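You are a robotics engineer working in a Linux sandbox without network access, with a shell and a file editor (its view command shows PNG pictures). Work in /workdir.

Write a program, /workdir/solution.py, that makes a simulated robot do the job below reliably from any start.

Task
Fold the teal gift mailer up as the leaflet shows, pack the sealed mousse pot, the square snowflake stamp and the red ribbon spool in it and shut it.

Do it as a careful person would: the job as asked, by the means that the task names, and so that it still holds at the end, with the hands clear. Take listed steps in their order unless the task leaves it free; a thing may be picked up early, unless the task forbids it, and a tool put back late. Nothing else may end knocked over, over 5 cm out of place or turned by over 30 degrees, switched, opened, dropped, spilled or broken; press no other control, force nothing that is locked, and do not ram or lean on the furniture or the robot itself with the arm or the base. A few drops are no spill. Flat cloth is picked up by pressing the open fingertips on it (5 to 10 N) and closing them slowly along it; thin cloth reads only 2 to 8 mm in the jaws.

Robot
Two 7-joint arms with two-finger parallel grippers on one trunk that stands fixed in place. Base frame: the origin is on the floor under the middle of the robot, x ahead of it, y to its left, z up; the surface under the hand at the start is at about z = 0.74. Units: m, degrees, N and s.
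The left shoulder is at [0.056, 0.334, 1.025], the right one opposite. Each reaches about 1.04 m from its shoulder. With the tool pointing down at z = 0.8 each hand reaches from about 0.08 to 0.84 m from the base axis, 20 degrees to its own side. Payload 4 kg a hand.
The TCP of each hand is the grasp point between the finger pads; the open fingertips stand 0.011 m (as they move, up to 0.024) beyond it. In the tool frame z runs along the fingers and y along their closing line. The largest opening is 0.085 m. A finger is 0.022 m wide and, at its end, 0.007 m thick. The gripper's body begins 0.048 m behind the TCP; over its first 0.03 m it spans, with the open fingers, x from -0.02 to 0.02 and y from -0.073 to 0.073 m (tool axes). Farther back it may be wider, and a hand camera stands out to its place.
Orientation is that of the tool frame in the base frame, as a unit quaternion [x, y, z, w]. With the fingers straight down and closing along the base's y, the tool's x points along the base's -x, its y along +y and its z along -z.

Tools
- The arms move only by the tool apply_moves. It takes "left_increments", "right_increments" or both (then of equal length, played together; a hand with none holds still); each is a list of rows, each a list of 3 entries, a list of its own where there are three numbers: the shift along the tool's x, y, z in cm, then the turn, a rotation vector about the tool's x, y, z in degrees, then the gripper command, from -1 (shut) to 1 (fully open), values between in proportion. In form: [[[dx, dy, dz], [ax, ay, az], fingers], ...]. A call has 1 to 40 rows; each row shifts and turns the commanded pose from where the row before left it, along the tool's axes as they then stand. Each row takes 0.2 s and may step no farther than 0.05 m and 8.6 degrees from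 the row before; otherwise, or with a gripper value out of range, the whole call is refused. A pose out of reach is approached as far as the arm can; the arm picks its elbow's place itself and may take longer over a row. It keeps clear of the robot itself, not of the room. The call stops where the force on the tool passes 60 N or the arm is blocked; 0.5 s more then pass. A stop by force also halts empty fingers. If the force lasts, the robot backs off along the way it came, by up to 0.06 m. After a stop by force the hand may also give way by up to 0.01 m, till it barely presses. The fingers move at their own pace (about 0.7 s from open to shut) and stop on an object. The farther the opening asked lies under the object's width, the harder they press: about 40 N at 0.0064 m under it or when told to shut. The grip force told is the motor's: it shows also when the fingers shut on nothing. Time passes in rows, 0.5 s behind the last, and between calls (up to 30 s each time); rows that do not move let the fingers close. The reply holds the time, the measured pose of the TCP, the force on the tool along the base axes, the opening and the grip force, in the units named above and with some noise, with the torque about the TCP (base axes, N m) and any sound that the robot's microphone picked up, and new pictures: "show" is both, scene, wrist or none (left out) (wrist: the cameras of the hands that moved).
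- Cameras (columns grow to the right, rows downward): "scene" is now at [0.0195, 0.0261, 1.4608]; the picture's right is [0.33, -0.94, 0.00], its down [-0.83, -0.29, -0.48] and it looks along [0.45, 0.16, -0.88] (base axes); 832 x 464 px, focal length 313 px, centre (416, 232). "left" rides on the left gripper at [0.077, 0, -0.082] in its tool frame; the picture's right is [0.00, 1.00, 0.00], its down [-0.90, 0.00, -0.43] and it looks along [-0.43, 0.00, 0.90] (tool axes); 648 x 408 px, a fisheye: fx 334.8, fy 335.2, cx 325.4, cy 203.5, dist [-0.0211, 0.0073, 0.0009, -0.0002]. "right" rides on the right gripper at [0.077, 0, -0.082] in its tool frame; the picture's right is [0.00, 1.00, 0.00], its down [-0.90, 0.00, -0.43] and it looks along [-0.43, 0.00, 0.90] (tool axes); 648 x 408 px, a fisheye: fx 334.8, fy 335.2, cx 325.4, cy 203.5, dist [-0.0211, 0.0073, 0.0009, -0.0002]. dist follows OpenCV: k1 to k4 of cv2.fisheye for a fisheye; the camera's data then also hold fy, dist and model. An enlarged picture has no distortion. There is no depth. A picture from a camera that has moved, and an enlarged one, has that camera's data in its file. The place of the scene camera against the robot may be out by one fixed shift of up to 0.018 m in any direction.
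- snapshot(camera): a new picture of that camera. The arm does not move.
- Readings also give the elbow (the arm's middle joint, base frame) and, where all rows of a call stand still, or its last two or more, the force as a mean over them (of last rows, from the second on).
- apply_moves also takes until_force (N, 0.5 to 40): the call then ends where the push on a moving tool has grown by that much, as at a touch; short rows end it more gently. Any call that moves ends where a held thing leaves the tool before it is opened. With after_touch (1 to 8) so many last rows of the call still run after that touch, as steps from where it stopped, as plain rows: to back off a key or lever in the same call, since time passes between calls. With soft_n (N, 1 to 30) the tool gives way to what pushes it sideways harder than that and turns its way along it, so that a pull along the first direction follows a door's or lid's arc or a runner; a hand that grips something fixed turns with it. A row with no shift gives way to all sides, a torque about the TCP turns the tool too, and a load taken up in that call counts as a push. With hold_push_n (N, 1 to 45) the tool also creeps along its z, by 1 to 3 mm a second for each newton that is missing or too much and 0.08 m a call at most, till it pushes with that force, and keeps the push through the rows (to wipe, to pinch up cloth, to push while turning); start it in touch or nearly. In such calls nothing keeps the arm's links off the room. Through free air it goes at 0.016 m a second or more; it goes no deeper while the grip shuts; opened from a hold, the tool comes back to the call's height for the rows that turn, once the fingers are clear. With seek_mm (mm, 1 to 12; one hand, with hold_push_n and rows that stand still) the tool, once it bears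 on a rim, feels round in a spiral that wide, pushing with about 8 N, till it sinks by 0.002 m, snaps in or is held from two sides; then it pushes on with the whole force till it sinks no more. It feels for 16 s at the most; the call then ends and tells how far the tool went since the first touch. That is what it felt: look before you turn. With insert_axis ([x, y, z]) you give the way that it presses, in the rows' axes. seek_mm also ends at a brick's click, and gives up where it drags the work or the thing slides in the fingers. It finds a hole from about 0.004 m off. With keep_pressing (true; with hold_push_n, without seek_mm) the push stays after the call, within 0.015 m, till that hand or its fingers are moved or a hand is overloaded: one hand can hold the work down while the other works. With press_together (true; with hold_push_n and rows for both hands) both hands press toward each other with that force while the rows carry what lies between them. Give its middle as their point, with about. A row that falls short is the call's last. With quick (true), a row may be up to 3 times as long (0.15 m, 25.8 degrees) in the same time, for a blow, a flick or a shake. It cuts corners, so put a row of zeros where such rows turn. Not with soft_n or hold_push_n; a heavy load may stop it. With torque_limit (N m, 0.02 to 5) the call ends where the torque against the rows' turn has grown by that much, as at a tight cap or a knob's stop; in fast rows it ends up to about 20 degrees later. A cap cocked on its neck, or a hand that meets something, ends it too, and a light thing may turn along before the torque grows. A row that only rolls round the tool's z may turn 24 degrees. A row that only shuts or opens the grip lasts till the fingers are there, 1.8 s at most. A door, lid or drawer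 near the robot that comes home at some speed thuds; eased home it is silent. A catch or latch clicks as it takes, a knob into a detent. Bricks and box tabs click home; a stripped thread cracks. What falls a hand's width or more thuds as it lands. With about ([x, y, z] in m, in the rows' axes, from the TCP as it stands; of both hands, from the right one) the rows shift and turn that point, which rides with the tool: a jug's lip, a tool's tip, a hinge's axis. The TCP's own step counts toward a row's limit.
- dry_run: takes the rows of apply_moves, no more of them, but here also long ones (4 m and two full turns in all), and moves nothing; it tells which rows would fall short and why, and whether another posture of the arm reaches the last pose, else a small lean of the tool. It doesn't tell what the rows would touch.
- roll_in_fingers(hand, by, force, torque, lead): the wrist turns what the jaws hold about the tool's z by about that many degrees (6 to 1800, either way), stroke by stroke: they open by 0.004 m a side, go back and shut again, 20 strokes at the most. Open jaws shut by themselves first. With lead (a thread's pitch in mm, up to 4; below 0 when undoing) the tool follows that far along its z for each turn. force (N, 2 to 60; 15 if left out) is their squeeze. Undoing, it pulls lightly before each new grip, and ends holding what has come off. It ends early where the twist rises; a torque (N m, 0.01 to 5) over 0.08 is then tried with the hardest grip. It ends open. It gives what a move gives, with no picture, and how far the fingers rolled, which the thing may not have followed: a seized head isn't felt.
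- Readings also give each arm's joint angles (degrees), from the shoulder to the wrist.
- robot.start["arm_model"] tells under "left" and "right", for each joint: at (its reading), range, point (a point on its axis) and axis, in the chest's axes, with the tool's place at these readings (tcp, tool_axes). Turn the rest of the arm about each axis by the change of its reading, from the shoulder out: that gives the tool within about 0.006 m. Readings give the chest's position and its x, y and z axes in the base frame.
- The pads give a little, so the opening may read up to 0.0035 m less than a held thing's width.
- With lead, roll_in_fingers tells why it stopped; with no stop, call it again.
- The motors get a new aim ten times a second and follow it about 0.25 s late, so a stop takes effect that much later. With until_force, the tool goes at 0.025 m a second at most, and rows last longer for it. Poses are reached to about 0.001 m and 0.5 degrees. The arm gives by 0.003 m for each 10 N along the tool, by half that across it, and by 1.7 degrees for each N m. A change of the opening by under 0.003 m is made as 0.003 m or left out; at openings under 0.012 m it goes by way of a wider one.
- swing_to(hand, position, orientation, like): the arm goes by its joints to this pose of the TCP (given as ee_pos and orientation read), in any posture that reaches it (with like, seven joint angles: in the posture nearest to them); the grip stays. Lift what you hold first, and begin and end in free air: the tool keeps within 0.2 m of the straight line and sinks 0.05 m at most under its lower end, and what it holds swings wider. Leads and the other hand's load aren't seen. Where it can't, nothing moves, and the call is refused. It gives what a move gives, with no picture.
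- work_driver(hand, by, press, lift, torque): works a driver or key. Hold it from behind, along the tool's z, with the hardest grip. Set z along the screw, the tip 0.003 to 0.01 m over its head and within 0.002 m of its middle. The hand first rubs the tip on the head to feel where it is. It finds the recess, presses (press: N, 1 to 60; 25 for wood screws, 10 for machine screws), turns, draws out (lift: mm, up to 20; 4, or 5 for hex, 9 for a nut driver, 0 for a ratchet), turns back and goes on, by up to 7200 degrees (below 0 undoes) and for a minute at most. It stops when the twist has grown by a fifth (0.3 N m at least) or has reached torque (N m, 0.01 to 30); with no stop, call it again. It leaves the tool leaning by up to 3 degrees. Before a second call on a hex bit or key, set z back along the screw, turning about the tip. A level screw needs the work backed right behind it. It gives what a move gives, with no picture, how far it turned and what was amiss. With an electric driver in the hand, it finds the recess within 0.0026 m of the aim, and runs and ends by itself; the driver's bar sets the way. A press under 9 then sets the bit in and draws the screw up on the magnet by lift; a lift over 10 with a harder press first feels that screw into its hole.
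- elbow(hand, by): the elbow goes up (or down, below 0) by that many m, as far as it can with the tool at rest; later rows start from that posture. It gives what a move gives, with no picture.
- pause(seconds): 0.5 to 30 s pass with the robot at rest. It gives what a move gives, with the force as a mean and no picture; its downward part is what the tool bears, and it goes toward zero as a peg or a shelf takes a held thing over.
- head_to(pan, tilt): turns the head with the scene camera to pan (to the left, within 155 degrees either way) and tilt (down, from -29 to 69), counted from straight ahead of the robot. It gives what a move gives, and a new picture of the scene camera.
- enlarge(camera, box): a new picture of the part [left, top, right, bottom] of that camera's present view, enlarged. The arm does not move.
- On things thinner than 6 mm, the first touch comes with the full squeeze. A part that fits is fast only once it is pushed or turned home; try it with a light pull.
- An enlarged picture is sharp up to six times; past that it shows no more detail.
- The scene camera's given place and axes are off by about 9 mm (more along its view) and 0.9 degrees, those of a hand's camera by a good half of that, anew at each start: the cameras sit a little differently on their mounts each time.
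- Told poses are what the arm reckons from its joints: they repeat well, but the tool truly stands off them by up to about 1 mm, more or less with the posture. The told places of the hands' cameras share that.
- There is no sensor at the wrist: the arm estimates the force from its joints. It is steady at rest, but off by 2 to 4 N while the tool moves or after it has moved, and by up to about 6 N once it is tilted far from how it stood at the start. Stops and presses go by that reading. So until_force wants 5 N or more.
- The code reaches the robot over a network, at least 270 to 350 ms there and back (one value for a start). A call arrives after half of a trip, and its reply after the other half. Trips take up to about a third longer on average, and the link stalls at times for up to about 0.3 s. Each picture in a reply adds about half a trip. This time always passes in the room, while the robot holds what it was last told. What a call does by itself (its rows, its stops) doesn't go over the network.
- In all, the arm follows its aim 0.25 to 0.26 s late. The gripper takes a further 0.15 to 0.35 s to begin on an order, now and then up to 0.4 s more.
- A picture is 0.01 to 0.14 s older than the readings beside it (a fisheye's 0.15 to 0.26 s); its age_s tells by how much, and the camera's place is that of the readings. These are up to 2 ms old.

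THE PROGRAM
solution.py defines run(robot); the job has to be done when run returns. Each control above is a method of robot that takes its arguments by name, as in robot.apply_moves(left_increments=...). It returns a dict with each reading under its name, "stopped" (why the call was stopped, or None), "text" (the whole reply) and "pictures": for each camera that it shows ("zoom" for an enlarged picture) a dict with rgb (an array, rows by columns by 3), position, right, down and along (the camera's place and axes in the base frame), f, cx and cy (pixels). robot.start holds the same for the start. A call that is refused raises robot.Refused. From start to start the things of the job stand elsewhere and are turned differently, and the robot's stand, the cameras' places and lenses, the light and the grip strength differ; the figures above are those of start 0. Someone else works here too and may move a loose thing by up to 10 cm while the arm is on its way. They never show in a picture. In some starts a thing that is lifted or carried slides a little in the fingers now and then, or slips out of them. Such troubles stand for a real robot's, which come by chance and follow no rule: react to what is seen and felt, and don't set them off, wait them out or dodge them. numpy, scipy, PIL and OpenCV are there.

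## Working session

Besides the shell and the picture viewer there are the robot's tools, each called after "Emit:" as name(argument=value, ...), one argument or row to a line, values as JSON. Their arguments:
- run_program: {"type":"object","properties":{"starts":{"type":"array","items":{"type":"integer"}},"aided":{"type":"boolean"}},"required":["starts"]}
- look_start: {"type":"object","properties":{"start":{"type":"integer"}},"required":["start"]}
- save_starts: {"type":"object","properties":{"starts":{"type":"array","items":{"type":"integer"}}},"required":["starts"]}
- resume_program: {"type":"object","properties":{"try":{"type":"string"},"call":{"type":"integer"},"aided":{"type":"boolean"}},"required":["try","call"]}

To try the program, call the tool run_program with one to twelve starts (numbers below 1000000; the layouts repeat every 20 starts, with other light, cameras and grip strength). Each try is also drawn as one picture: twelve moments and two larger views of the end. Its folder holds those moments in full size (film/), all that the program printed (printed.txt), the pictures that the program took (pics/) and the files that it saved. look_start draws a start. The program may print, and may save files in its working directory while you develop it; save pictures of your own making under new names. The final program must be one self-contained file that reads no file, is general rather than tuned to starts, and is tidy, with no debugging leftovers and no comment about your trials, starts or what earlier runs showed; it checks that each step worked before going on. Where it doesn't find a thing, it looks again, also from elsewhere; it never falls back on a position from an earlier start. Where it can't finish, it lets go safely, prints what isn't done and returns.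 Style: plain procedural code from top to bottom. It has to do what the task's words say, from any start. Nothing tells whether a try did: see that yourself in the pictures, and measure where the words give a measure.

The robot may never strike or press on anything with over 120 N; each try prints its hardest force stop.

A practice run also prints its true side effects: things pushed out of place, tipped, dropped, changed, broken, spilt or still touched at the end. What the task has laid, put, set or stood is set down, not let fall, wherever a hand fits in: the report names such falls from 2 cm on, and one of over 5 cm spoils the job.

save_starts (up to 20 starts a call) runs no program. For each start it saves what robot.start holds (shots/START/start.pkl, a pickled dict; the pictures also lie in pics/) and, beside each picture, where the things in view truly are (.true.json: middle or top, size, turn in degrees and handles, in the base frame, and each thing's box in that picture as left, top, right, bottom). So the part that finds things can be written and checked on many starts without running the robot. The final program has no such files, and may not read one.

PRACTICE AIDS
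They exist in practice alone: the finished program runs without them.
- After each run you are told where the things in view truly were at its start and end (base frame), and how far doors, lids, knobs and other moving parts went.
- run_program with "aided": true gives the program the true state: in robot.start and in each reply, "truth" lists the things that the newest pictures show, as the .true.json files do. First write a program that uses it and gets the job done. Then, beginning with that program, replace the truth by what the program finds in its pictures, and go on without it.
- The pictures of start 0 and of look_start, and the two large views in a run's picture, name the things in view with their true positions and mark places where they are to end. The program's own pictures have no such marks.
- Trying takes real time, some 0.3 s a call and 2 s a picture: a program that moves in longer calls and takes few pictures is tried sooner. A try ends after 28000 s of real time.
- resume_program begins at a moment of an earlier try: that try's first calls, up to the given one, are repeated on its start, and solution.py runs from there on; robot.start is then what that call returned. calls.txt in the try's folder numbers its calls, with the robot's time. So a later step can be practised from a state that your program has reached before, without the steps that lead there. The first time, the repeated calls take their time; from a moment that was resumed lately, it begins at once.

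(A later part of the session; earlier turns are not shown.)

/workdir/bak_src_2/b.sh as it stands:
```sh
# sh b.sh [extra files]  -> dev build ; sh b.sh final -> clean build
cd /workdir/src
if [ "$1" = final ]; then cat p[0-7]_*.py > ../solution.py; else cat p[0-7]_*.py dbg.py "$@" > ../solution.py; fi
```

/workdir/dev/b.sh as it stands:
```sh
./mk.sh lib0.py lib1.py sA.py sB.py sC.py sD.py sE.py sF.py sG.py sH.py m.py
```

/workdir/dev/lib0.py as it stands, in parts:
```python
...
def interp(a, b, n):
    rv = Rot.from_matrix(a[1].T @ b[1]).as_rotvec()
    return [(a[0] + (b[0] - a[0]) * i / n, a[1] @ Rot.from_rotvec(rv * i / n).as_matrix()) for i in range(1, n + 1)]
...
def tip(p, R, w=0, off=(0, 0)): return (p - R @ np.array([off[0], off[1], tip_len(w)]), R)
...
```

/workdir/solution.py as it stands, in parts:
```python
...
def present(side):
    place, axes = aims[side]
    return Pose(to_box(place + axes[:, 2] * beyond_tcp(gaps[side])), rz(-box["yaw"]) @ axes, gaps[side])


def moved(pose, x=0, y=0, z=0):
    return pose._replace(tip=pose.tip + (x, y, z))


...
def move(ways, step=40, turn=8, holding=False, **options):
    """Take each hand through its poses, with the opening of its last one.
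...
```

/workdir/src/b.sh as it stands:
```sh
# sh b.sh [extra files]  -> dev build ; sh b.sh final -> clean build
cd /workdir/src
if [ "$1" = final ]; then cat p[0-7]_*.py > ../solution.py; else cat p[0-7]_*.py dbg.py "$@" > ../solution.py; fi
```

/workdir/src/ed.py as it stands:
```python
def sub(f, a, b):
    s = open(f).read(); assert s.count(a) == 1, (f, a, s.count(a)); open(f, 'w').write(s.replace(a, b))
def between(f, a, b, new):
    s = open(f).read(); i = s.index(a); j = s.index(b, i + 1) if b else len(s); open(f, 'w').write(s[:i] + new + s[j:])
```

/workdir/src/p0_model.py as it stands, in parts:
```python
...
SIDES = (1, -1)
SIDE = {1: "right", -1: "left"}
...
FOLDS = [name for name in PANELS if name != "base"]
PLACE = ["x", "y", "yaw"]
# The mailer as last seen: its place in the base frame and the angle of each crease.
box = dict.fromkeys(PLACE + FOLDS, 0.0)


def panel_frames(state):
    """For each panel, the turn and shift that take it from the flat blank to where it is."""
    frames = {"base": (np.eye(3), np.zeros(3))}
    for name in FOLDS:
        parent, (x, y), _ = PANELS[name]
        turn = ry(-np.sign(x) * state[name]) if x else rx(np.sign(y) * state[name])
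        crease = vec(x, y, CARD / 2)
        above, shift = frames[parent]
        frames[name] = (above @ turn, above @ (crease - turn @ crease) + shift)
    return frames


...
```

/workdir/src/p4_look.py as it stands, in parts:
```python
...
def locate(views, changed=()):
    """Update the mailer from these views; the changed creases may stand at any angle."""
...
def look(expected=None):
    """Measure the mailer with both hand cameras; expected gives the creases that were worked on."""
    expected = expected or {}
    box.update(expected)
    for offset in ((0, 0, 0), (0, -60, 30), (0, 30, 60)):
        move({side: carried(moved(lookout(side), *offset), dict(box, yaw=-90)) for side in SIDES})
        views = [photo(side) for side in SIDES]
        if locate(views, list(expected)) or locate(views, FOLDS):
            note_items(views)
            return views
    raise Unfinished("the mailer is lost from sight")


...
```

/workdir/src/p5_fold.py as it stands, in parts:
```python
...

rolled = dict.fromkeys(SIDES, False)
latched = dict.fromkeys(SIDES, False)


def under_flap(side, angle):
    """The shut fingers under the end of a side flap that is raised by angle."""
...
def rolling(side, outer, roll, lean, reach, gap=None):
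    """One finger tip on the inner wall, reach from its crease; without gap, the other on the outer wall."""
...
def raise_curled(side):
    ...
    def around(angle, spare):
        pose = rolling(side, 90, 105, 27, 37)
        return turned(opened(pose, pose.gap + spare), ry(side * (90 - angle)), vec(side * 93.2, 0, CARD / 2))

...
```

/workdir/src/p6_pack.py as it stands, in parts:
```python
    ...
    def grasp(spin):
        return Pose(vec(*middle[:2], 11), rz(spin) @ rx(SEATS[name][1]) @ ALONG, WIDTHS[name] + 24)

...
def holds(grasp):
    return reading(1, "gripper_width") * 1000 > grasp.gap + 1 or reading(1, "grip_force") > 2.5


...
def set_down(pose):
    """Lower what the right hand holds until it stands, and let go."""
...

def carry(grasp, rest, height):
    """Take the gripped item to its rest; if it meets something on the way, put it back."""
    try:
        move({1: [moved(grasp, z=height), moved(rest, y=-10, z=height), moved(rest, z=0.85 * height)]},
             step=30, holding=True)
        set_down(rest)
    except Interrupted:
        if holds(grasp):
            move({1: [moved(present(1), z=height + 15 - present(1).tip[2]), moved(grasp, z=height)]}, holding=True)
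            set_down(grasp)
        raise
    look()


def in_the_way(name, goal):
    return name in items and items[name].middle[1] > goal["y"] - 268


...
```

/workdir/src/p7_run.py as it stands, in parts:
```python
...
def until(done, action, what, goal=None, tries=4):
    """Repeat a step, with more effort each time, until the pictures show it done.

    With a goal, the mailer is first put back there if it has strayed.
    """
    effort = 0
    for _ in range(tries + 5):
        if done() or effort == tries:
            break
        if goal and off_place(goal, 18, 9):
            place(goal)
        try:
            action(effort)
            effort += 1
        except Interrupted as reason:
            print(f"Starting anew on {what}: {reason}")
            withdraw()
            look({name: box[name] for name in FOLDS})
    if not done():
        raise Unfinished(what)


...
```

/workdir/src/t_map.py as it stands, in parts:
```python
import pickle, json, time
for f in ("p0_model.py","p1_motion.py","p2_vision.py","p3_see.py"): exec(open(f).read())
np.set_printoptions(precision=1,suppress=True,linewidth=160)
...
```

Emit:
resume_program(
  try="051_start11",
  call=151,
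  aided=true,
)

```text
start 11: the program ran to its end; ended at 858 s after 268 calls; force stops 0; side effects: sampler pot was dropped, not set down; sampler spool was dropped, not set down; sealed mousse pot was let fall 5 cm into its place; red ribbon spool was let fall 5 cm into its place; picture: runs/057_start11/film.png
truly, at the start (base frame, m): teal gift mailer middle [0.501, 0.08, 0.741], turned -137.0 degrees; sealed mousse pot middle [0.426, -0.239, 0.752], turned -80.0 degrees; teal gift mailer inside top [0.504, 0.077, 0.743], turned -137.0 degrees; square snowflake stamp middle [0.538, -0.203, 0.752], turned -69.0 degrees; red ribbon spool middle [0.67, -0.24, 0.751], turned -97.0 degrees; teal gift mailer back wall middle [0.56, 0.017, 0.741], turned to -0.0 degrees (shut 90.0, open 0.0); teal gift mailer left outer wall middle [0.591, 0.164, 0.741], turned to -0.0 degrees (shut 90.0, open 0.0); teal gift mailer front wall middle [0.443, 0.142, 0.741], turned to 0.0 degrees (shut 90.0, open 0.0); teal gift mailer left back ear middle [0.642, 0.097, 0.741], turned to 0.0 degrees (shut 90.0, open 0.0); teal gift mailer left wall top middle [0.614, 0.186, 0.741], turned to 0.0 degrees (shut 90.0, open 0.0); teal gift mailer left front ear middle [0.527, 0.22, 0.741], turned to -0.0 degrees (shut 90.0, open 0.0); teal gift mailer left inner wall middle [0.637, 0.207, 0.741], turned to 0.0 degrees (shut 90.0, open 0.0); teal gift mailer right outer wall middle [0.412, -0.004, 0.741], turned to -0.0 degrees (shut 90.0, open 0.0); teal gift mailer lid middle [0.617, -0.044, 0.741], turned to -0.0 degrees (shut 90.0, open 0.0); teal gift mailer right back ear middle [0.475, -0.06, 0.741], turned to 0.0 degrees (shut 90.0, open 0.0); teal gift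 mailer left lid wing middle [0.693, 0.026, 0.741], turned to 0.0 degrees (shut 90.0, open 0.0)
truly, at the end (base frame, m): teal gift mailer middle [0.618, 0.262, 0.741], turned -81.0 degrees; sealed mousse pot middle [0.636, 0.306, 0.756], turned -51.0 degrees; teal gift mailer inside top [0.622, 0.263, 0.743], turned -81.0 degrees; square snowflake stamp middle [0.661, 0.204, 0.755], turned -81.0 degrees; red ribbon spool middle [0.685, 0.07, 0.751], turned -25.0 degrees; teal gift mailer left lid wing middle [0.617, 0.366, 0.837], turned to -11.2 degrees (shut 90.0, open 0.0); teal gift mailer right lid wing middle [0.649, 0.162, 0.836], turned to -8.1 degrees (shut 90.0, open 0.0); teal gift mailer tuck flap middle [0.57, 0.254, 0.884], turned to -1.2 degrees (shut 90.0, open 0.0); teal gift mailer left wall top middle [0.604, 0.351, 0.799], turned to 93.4 degrees (shut 90.0, open 0.0); teal gift mailer right wall top middle [0.633, 0.173, 0.799], turned to 93.7 degrees (shut 90.0, open 0.0); teal gift mailer lid middle [0.632, 0.264, 0.834], turned to 51.9 degrees (shut 90.0, open 0.0); teal gift mailer left outer wall middle [0.604, 0.354, 0.771], turned to 89.5 degrees (shut 90.0, open 0.0); teal gift mailer left inner wall middle [0.605, 0.347, 0.771], turned to 85.9 degrees (shut 90.0, open 0.0); teal gift mailer right outer wall middle [0.633, 0.17, 0.771], turned to 89.5 degrees (shut 90.0, open 0.0); teal gift mailer back wall middle [0.674, 0.271, 0.771], turned to 89.9 degrees (shut 90.0, open 0.0); snowflake t-shirt middle [0.733, 0.58, 0.772], its own corners (two of the hem, then the upper outer ends) [[0.654, 0.575, 0.741], [0.726, 0.583, 0.741], [0.782, 0.481, 0.741], [0.678, 0.656, 0.741]], the middle of its top edge [0.817, 0.557, 0.745], 20%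 lying open
truly, parts that move: teal gift mailer back wall turns from 90 (shut) to 0 (open) degrees: -0 at the start, -0 to 91.3 on the way, 89.9 at the end; teal gift mailer left outer wall turns from 90 (shut) to 0 (open) degrees: -0 at the start, -0 to 90.5 on the way, 89.5 at the end; teal gift mailer front wall turns from 90 (shut) to 0 (open) degrees: 0 at the start, 0 to 91.3 on the way, 89.4 at the end; teal gift mailer left back ear turns from 90 (shut) to 0 (open) degrees: 0 at the start, 0 to 92.4 on the way, 89.5 at the end; teal gift mailer left wall top turns from 90 (shut) to 0 (open) degrees: 0 at the start, 0 to 99.2 on the way, 93.4 at the end; teal gift mailer left front ear turns from 90 (shut) to 0 (open) degrees: -0 at the start, -0 to 95.1 on the way, 89.5 at the end; teal gift mailer left inner wall turns from 90 (shut) to 0 (open) degrees: 0 at the start, 0 to 109.2 on the way, 85.9 at the end; teal gift mailer right outer wall turns from 90 (shut) to 0 (open) degrees: -0 at the start, -0 to 90.5 on the way, 89.5 at the end
3, -22.6,  16. ]), 0)
Starting anew on packing the mousse pot: dev drop
[300 t624] until   err[0.6 -0.5 0.0] Rt-7 
  !stop 304 stopped in row 16 (right hand): the force on the tool changed by as much as was asked; the
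[309 t647] slide_home   err[0.2 -0.2 0.0] Rt-7 
   packed mouss [-38.2 -15.7] (array([-43.1, -15.1,  16. ]), 0)
   packed ribbo [364.7 139.2] (array([24.6, 27.9, 11. ]), 0)
Starting anew on packing the ribbon spool: dev drop
[323 t676] until  x=483 y=253 yaw=-95 Lfe=90 B=91 err[0.1 -0.4 0.1] Rw-8 lid+5 Rt-6 
[333 t704] shift_box  x=532 y=130 yaw=-90 err[-0.0 -0.5 -0.4] Rt-6 
   packed ribbo [52.3 80.8] (array([ 57.8, 154. ,  11. ]), 0)
Starting anew on packing the ribbon spool: the ribbon spool has moved
[358 t740] until  x=491 y=138 yaw=-95 Rw=-10 Lw=-11 lid=44 Li=86 Lt=93 Rt=95 err[2.6 -0.3 -0.6] T+9 lid-7 Rbe-10 Lbe-18 Lfe-7 Li+13 Lt-11 Lo+37 Rt-13 
Starting anew on placing the mailer: the mailer seems to have moved
[366 t755] until  y=143 err[3.2 -0.4 -0.1] T+7 lid-4 Rbe-10 Li+13 Lt-11 Lo+37 Rt-12 Ro-15 
Starting anew on placing the mailer: the mailer seems to have moved
[374 t771] until  x=495 y=150 yaw=-97 lid=42 err[-1.4 -0.5 0.2] Rbe-10 Lbe+4 Lfe-5 Li+13 Lt-11 Lo+37 Rt-12 Ro-16 
[384 t791] shift_box  x=559 y=173 yaw=-86 lid=52 err[-0.6 0.2 -0.1] T+5 Lbe+4 Lfe-5 Li+13 Lt-11 Lo+37 Rt-12 Ro-16 
[394 t808] shift_box  x=573 y=209 F=89 B=89 err[-1.0 -0.4 0.0] T+4 Lbe+4 Lfe-4 Li+13 Lt-11 Lo+37 
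Starting anew on placing the mailer: the mailer seems to have moved
[402 t822] until  x=587 y=226 err[-0.2 -0.1 0.2] Lbe+4 Lfe-5 Li+13 Lt-11 Lo+37 Rt-11 Ro-9 
Starting anew on placing the mailer: the mailer seems to have moved
[410 t838] until  x=606 y=244 yaw=-83 err[-0.5 0.0 0.1] T+9 Lbe+4 Lfe-5 Li+13 Lt-11 Lo+37 Rt-11 Ro-8 
Starting anew on placing the mailer: the mailer seems to have moved
   416 right hand out of reach, approached as far as the arm can: row 8 (row 8: joint 4 at its end (1 is at the shoulder); short by 0.01 m and 4.0 degrees)
   417 right hand out of reach, approached as far as the arm can: row 1 (row 1: joint 4 at its end (1 is at the shoulder); short by 0.008 m and 3.0 degrees)
   418 right hand out of reach, approached as far as the arm can: row 1 (row 1: joint 4 at its end (1 is at the shoulder); short by 0.007 m and 2.0 degrees)
   419 right hand out of reach, approached as far as the arm can: row 1 (row 1: joint 4 at its end (1 is at the shoulder); short by 0.006 m and 2.0 degrees)
Not done: a hand does not get to its place
```

```bash
cd /workdir/runs/057_start11; head -22 out.txt | cut -c1-190; grep -n "^press_tabs\|^raise_curl" trace.txt | cut -c1-150 | head -40; awk '$2>=310 && $2<=322' trace.txt | cut -c1-190
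```

```text
[154 t342] calibrate  x=538 y=130 yaw=-92 Rw=5 Rbe=90 Lbe=92 Lfe=95 Rfe=93 err[-0.2 -0.0 0.3]  
[185 t398] fold_side  Rbe=87 Rfe=90 Ri=65 Rt=38 Ro=52 err[0.6 -0.8 -0.5] Ri+34 Rt+43 el-448
   213 heard: click, click
[222 t466] fold_side  x=540 Rbe=90 Ri=90 Rt=89 Ro=90 err[0.6 -0.7 -0.3] Ri+8 Rt-8 el-588
[246 t514] fold_side  Lbe=89 Li=28 Lt=58 Lo=52 err[0.9 -0.5 -0.2] Li+71 Lt+24 Rt-8 
   264 heard: click, click
[272 t565] fold_side  x=542 y=128 Li=98 Lt=81 Lo=90 err[0.8 -0.5 0.1] Rt-8 
   snowf [ 0.3 -0.5]   (array([330.2,   5. ,  12. ]), 0)
   snowf [-0.4 -0.4]   (array([330.2,   5. ,  12. ]), 0)
  !stop 281 stopped in row 7 (right hand): the force on the tool changed by as much as was asked; the 
[286 t596] carry   err[0.6 -0.6 0.1] Rt-7 
   packed snowf [ 45.2 -18.9] (array([ 47.6, -18.9,  15. ]), 0)
   mouss [-0.3 -1.1]   (array([ 369.2, -105.8,   12. ]), 0)
   mouss [ 4.2 -2.3]   (array([ 369.2, -105.8,   12. ]), 0)
   packed mouss [ 370.3 -106.1] (array([-13.3, -22.6,  16. ]), 0)
Starting anew on packing the mousse pot: dev drop
[300 t624] until   err[0.6 -0.5 0.0] Rt-7 
   mouss [-0.1 -1.1]   (array([-13.1, -22.7,  16. ]), 0)
  !stop 304 stopped in row 16 (right hand): the force on the tool changed by as much as was asked; the
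[309 t647] slide_home   err[0.2 -0.2 0.0] Rt-7 
   packed mouss [-38.2 -15.7] (array([-43.1, -15.1,  16. ]), 0)
   ribbo [ 0.3 -1.2]   (array([363.5, 138.9,  11. ]), 0)
19:press_tabs 178 r[89.6 -4.4 16.7] F[ 0 -1 -1] w15.5/1 | Ri=117 Rt=56
29:raise_curle 194 r[74.8 -3.5 43.8] F[ 3 1 -0] w48.5/1 | Ri=69 Rt=40 B=77 Ro=85
37:press_tabs 202 r[88.3 -4.2 19.8] F[-1 -1 -1] w14.0/2 | Ri=121
38:press_tabs 203 r[90.4 36.4 27.2] F[ 1 -3 -3] w13.5/1 | y=127 Ri=120 Rt=54 B=81
39:press_tabs 204 r[91.3 37.3 27.2] F[ 2 -2 -2] w9.2/14 | Rt=59
40:press_tabs 205 r[90.6 36.9 27 ] F[ 2 -1 -1] w13.5/0 | Rt=57
41:press_tabs 206 r[90.5 36.7 27 ] F[ 4 -0 0] w10.0/3 | Rt=59
42:press_tabs 207 STOP stopped in row 3 (right hand): the held thing left the tool; the comma r[89.7 36.6 23.4] F[ 2 -1 -1] w9.5/2 | y=129 Rt=60
43:press_tabs 208 r[89.8 37.9 23.3] F[ 1 -2 7] w9.5/3 | Ri=117
44:press_tabs 209 r[89.8 37.9 23 ] F[ 2 -4 13] w9.5/2 | Ri=114 Rt=65
45:press_tabs 210 r[89.8 37.8 22.5] F[ 2 -5 17] w9.5/3 | Ri=112 Rt=67
46:press_tabs 211 r[89.7 37.8 22 ] F[ 3 -6 21] w10.0/3 | Ri=109 Rt=71
47:press_tabs 212 r[89.8 38.1 21.2] F[ 3 -7 24] w10.0/4 | Ri=102 Rt=77 B=83
48:press_tabs 213 STOP stopped in row 1 (right hand): the held thing left the tool; the comma r[90 37.2 20.5] F[ 2 -2 2] w9.5/2 | Ri=97 Rt=84 B=88
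49:press_tabs 214 r[89.9 38.8 20.1] F[ 5 -6 29] w9.5/2 | Ri=90 Rt=90
50:press_tabs 215 r[90.4 38.3 25.6] F[ 3 -2 -4] w9.5/2 | x=542
70:press_tabs 239 l[-83.3 -4 19.9] F[ 1 -2 1] w34.8/1 | Lfe=93 Li=53
80:raise_curle 253 l[-73.3 -3.6 44.1] F[-1 -1 -1] w48.8/1 | Li=33 Lt=71 Lo=86
88:press_tabs 261 l[-88.6 -3.3 20.4] F[-1 -2 -1] w13.5/0 | Li=104 Lt=70
89:press_tabs 262 l[-88.7 37.2 27.8] F[ 1 -3 1] w14.0/1 | x=544
90:press_tabs 263 l[-90 37.5 27.4] F[ 0 -2 1] w9.5/5 | Li=109
91:press_tabs 264 l[-89.8 38.9 22.8] F[-0 -4 8] w9.5/6 | Li=100 Lt=81
92:press_tabs 265 l[-90 37.5 26.9] F[-1 -1 -0] w9.5/5 | 
sight 310 r[420.5 126.7 120.4] F[ 1 1 -1] w84.8/0 | 
pick 312 r[366 139.7 55.7] F[ 0 -0 -1] w68.0/0 | 
pick 314 r[363.8 138.5 10.1] F[-0 -1 -1] w68.0/0 | 
pick 315 r[364.2 138.8 11.5] F[ 0 -1 -0] w43.5/20 | 
carry 316 r[24.1 27.6 64.5] F[ 1 -0 -1] w43.5/20 | x=486 y=255 yaw=-94 lid=2 Rt=88 B=91 mou[-167. -72. 16.]t0 sno[-76. -75. 15.]t0 rib[24. 28. 65.]t2
carry 317 r[24.3 28 64.9] F[ 0 0 -1] w50.5/0 | rib[25. 28. 11.]t0
withdraw 318 r[24.5 27.5 64.4] F[ 1 -0 -0] w70.5/0 | sno[-76. -77. 15.]t0
withdraw 319 r[ 24.6 8.7 130.5] F[ 1 -1 -0] w70.5/0 | x=483 yaw=-95 sno[-76. -80. 15.]t0
withdraw 320 r[ 24.3 8.8 190.8] F[ 1 1 -1] w70.5/0 | 
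look 321 r[173.4 45.2 269.2] F[ 1 2 -1] w85.3/0 l[-176.3 34.8 270.8] F[-2 -1 2] w85.3/0 | 
```

```bash
cd /workdir/src; cat > /tmp/e3.py <<'EOF'
from ed import *
sub('p5_fold.py', '''        pose = rolling(side, 90, 105, 27, 37)
''', '''        pose = rolling(side, 90, 105, np.interp(angle, (50, 90), (10, 27)), 37)
''')
sub('p5_fold.py', 'rolled = dict.fromkeys(SIDES, False)\nlatched = dict.fromkeys(SIDES, False)\n\n\n', '')
sub('p0_model.py', '''box = dict.fromkeys(PLACE + FOLDS, 0.0)
''', '''box = dict.fromkeys(PLACE + FOLDS, 0.0)

# Whether each side wall has been rolled inward, and whether its tabs have clicked.
rolled = dict.fromkeys(SIDES, False)
latched = dict.fromkeys(SIDES, False)


def loose_creases():
    """The creases that can still move and that pictures can tell."""
    fixed = [f"{SIDE[side]} {part}" for side in SIDES if latched[side]
             for part in ("outer", "front ear", "back ear")]
    fixed += ["front", "back"] * any(latched.values())
    return [name for name in FOLDS if name not in fixed and not name.endswith(("top", "inner"))]
''')
sub('p4_look.py', 'or locate(views, FOLDS):', 'or locate(views, loose_creases()):')
sub('p7_run.py', 'for name in FOLDS})', 'for name in loose_creases()})')
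between('p6_pack.py', 'def carry(', 'def in_the_way', '''def carry(grasp, rest, height):
    """Take the gripped item to its rest, passing before the lid; if it meets something, put it back."""
    way = [moved(grasp, z=height), moved(grasp, y=min(0, rest.tip[1] - grasp.tip[1] - 40), z=height)]
    try:
        move({1: [*way, moved(rest, y=-10, z=height), moved(rest, z=0.85 * height)]}, step=30, holding=True)
        set_down(rest)
    except Interrupted:
        if holds(grasp):
            move({1: [moved(present(1), z=height + 15 - present(1).tip[2]), *way[::-1]]}, holding=True)
            set_down(grasp)
        raise
    look()


''')
EOF
PYTHONPATH=. python3 /tmp/e3.py; sh b.sh; python3 -c "import ast;ast.parse(open('/workdir/solution.py').read())"; rm -rf ../bak_src_3; cp -r . ../bak_src_3
```

```text
(no output)
```

```bash
cd /workdir/src; python3 - <<'EOF'
from ed import *
sub('p6_pack.py', '''    way = [moved(grasp, z=height), moved(grasp, y=min(0, rest.tip[1] - grasp.tip[1] - 40), z=height)]
''', '''    forward = max(0, grasp.tip[1] + 20) if rest.tip[0] < grasp.tip[0] else 0
    way = [moved(grasp, z=height), moved(grasp, y=-forward, z=height)]
''')
EOF
sh b.sh
```

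```text
(no output)
```

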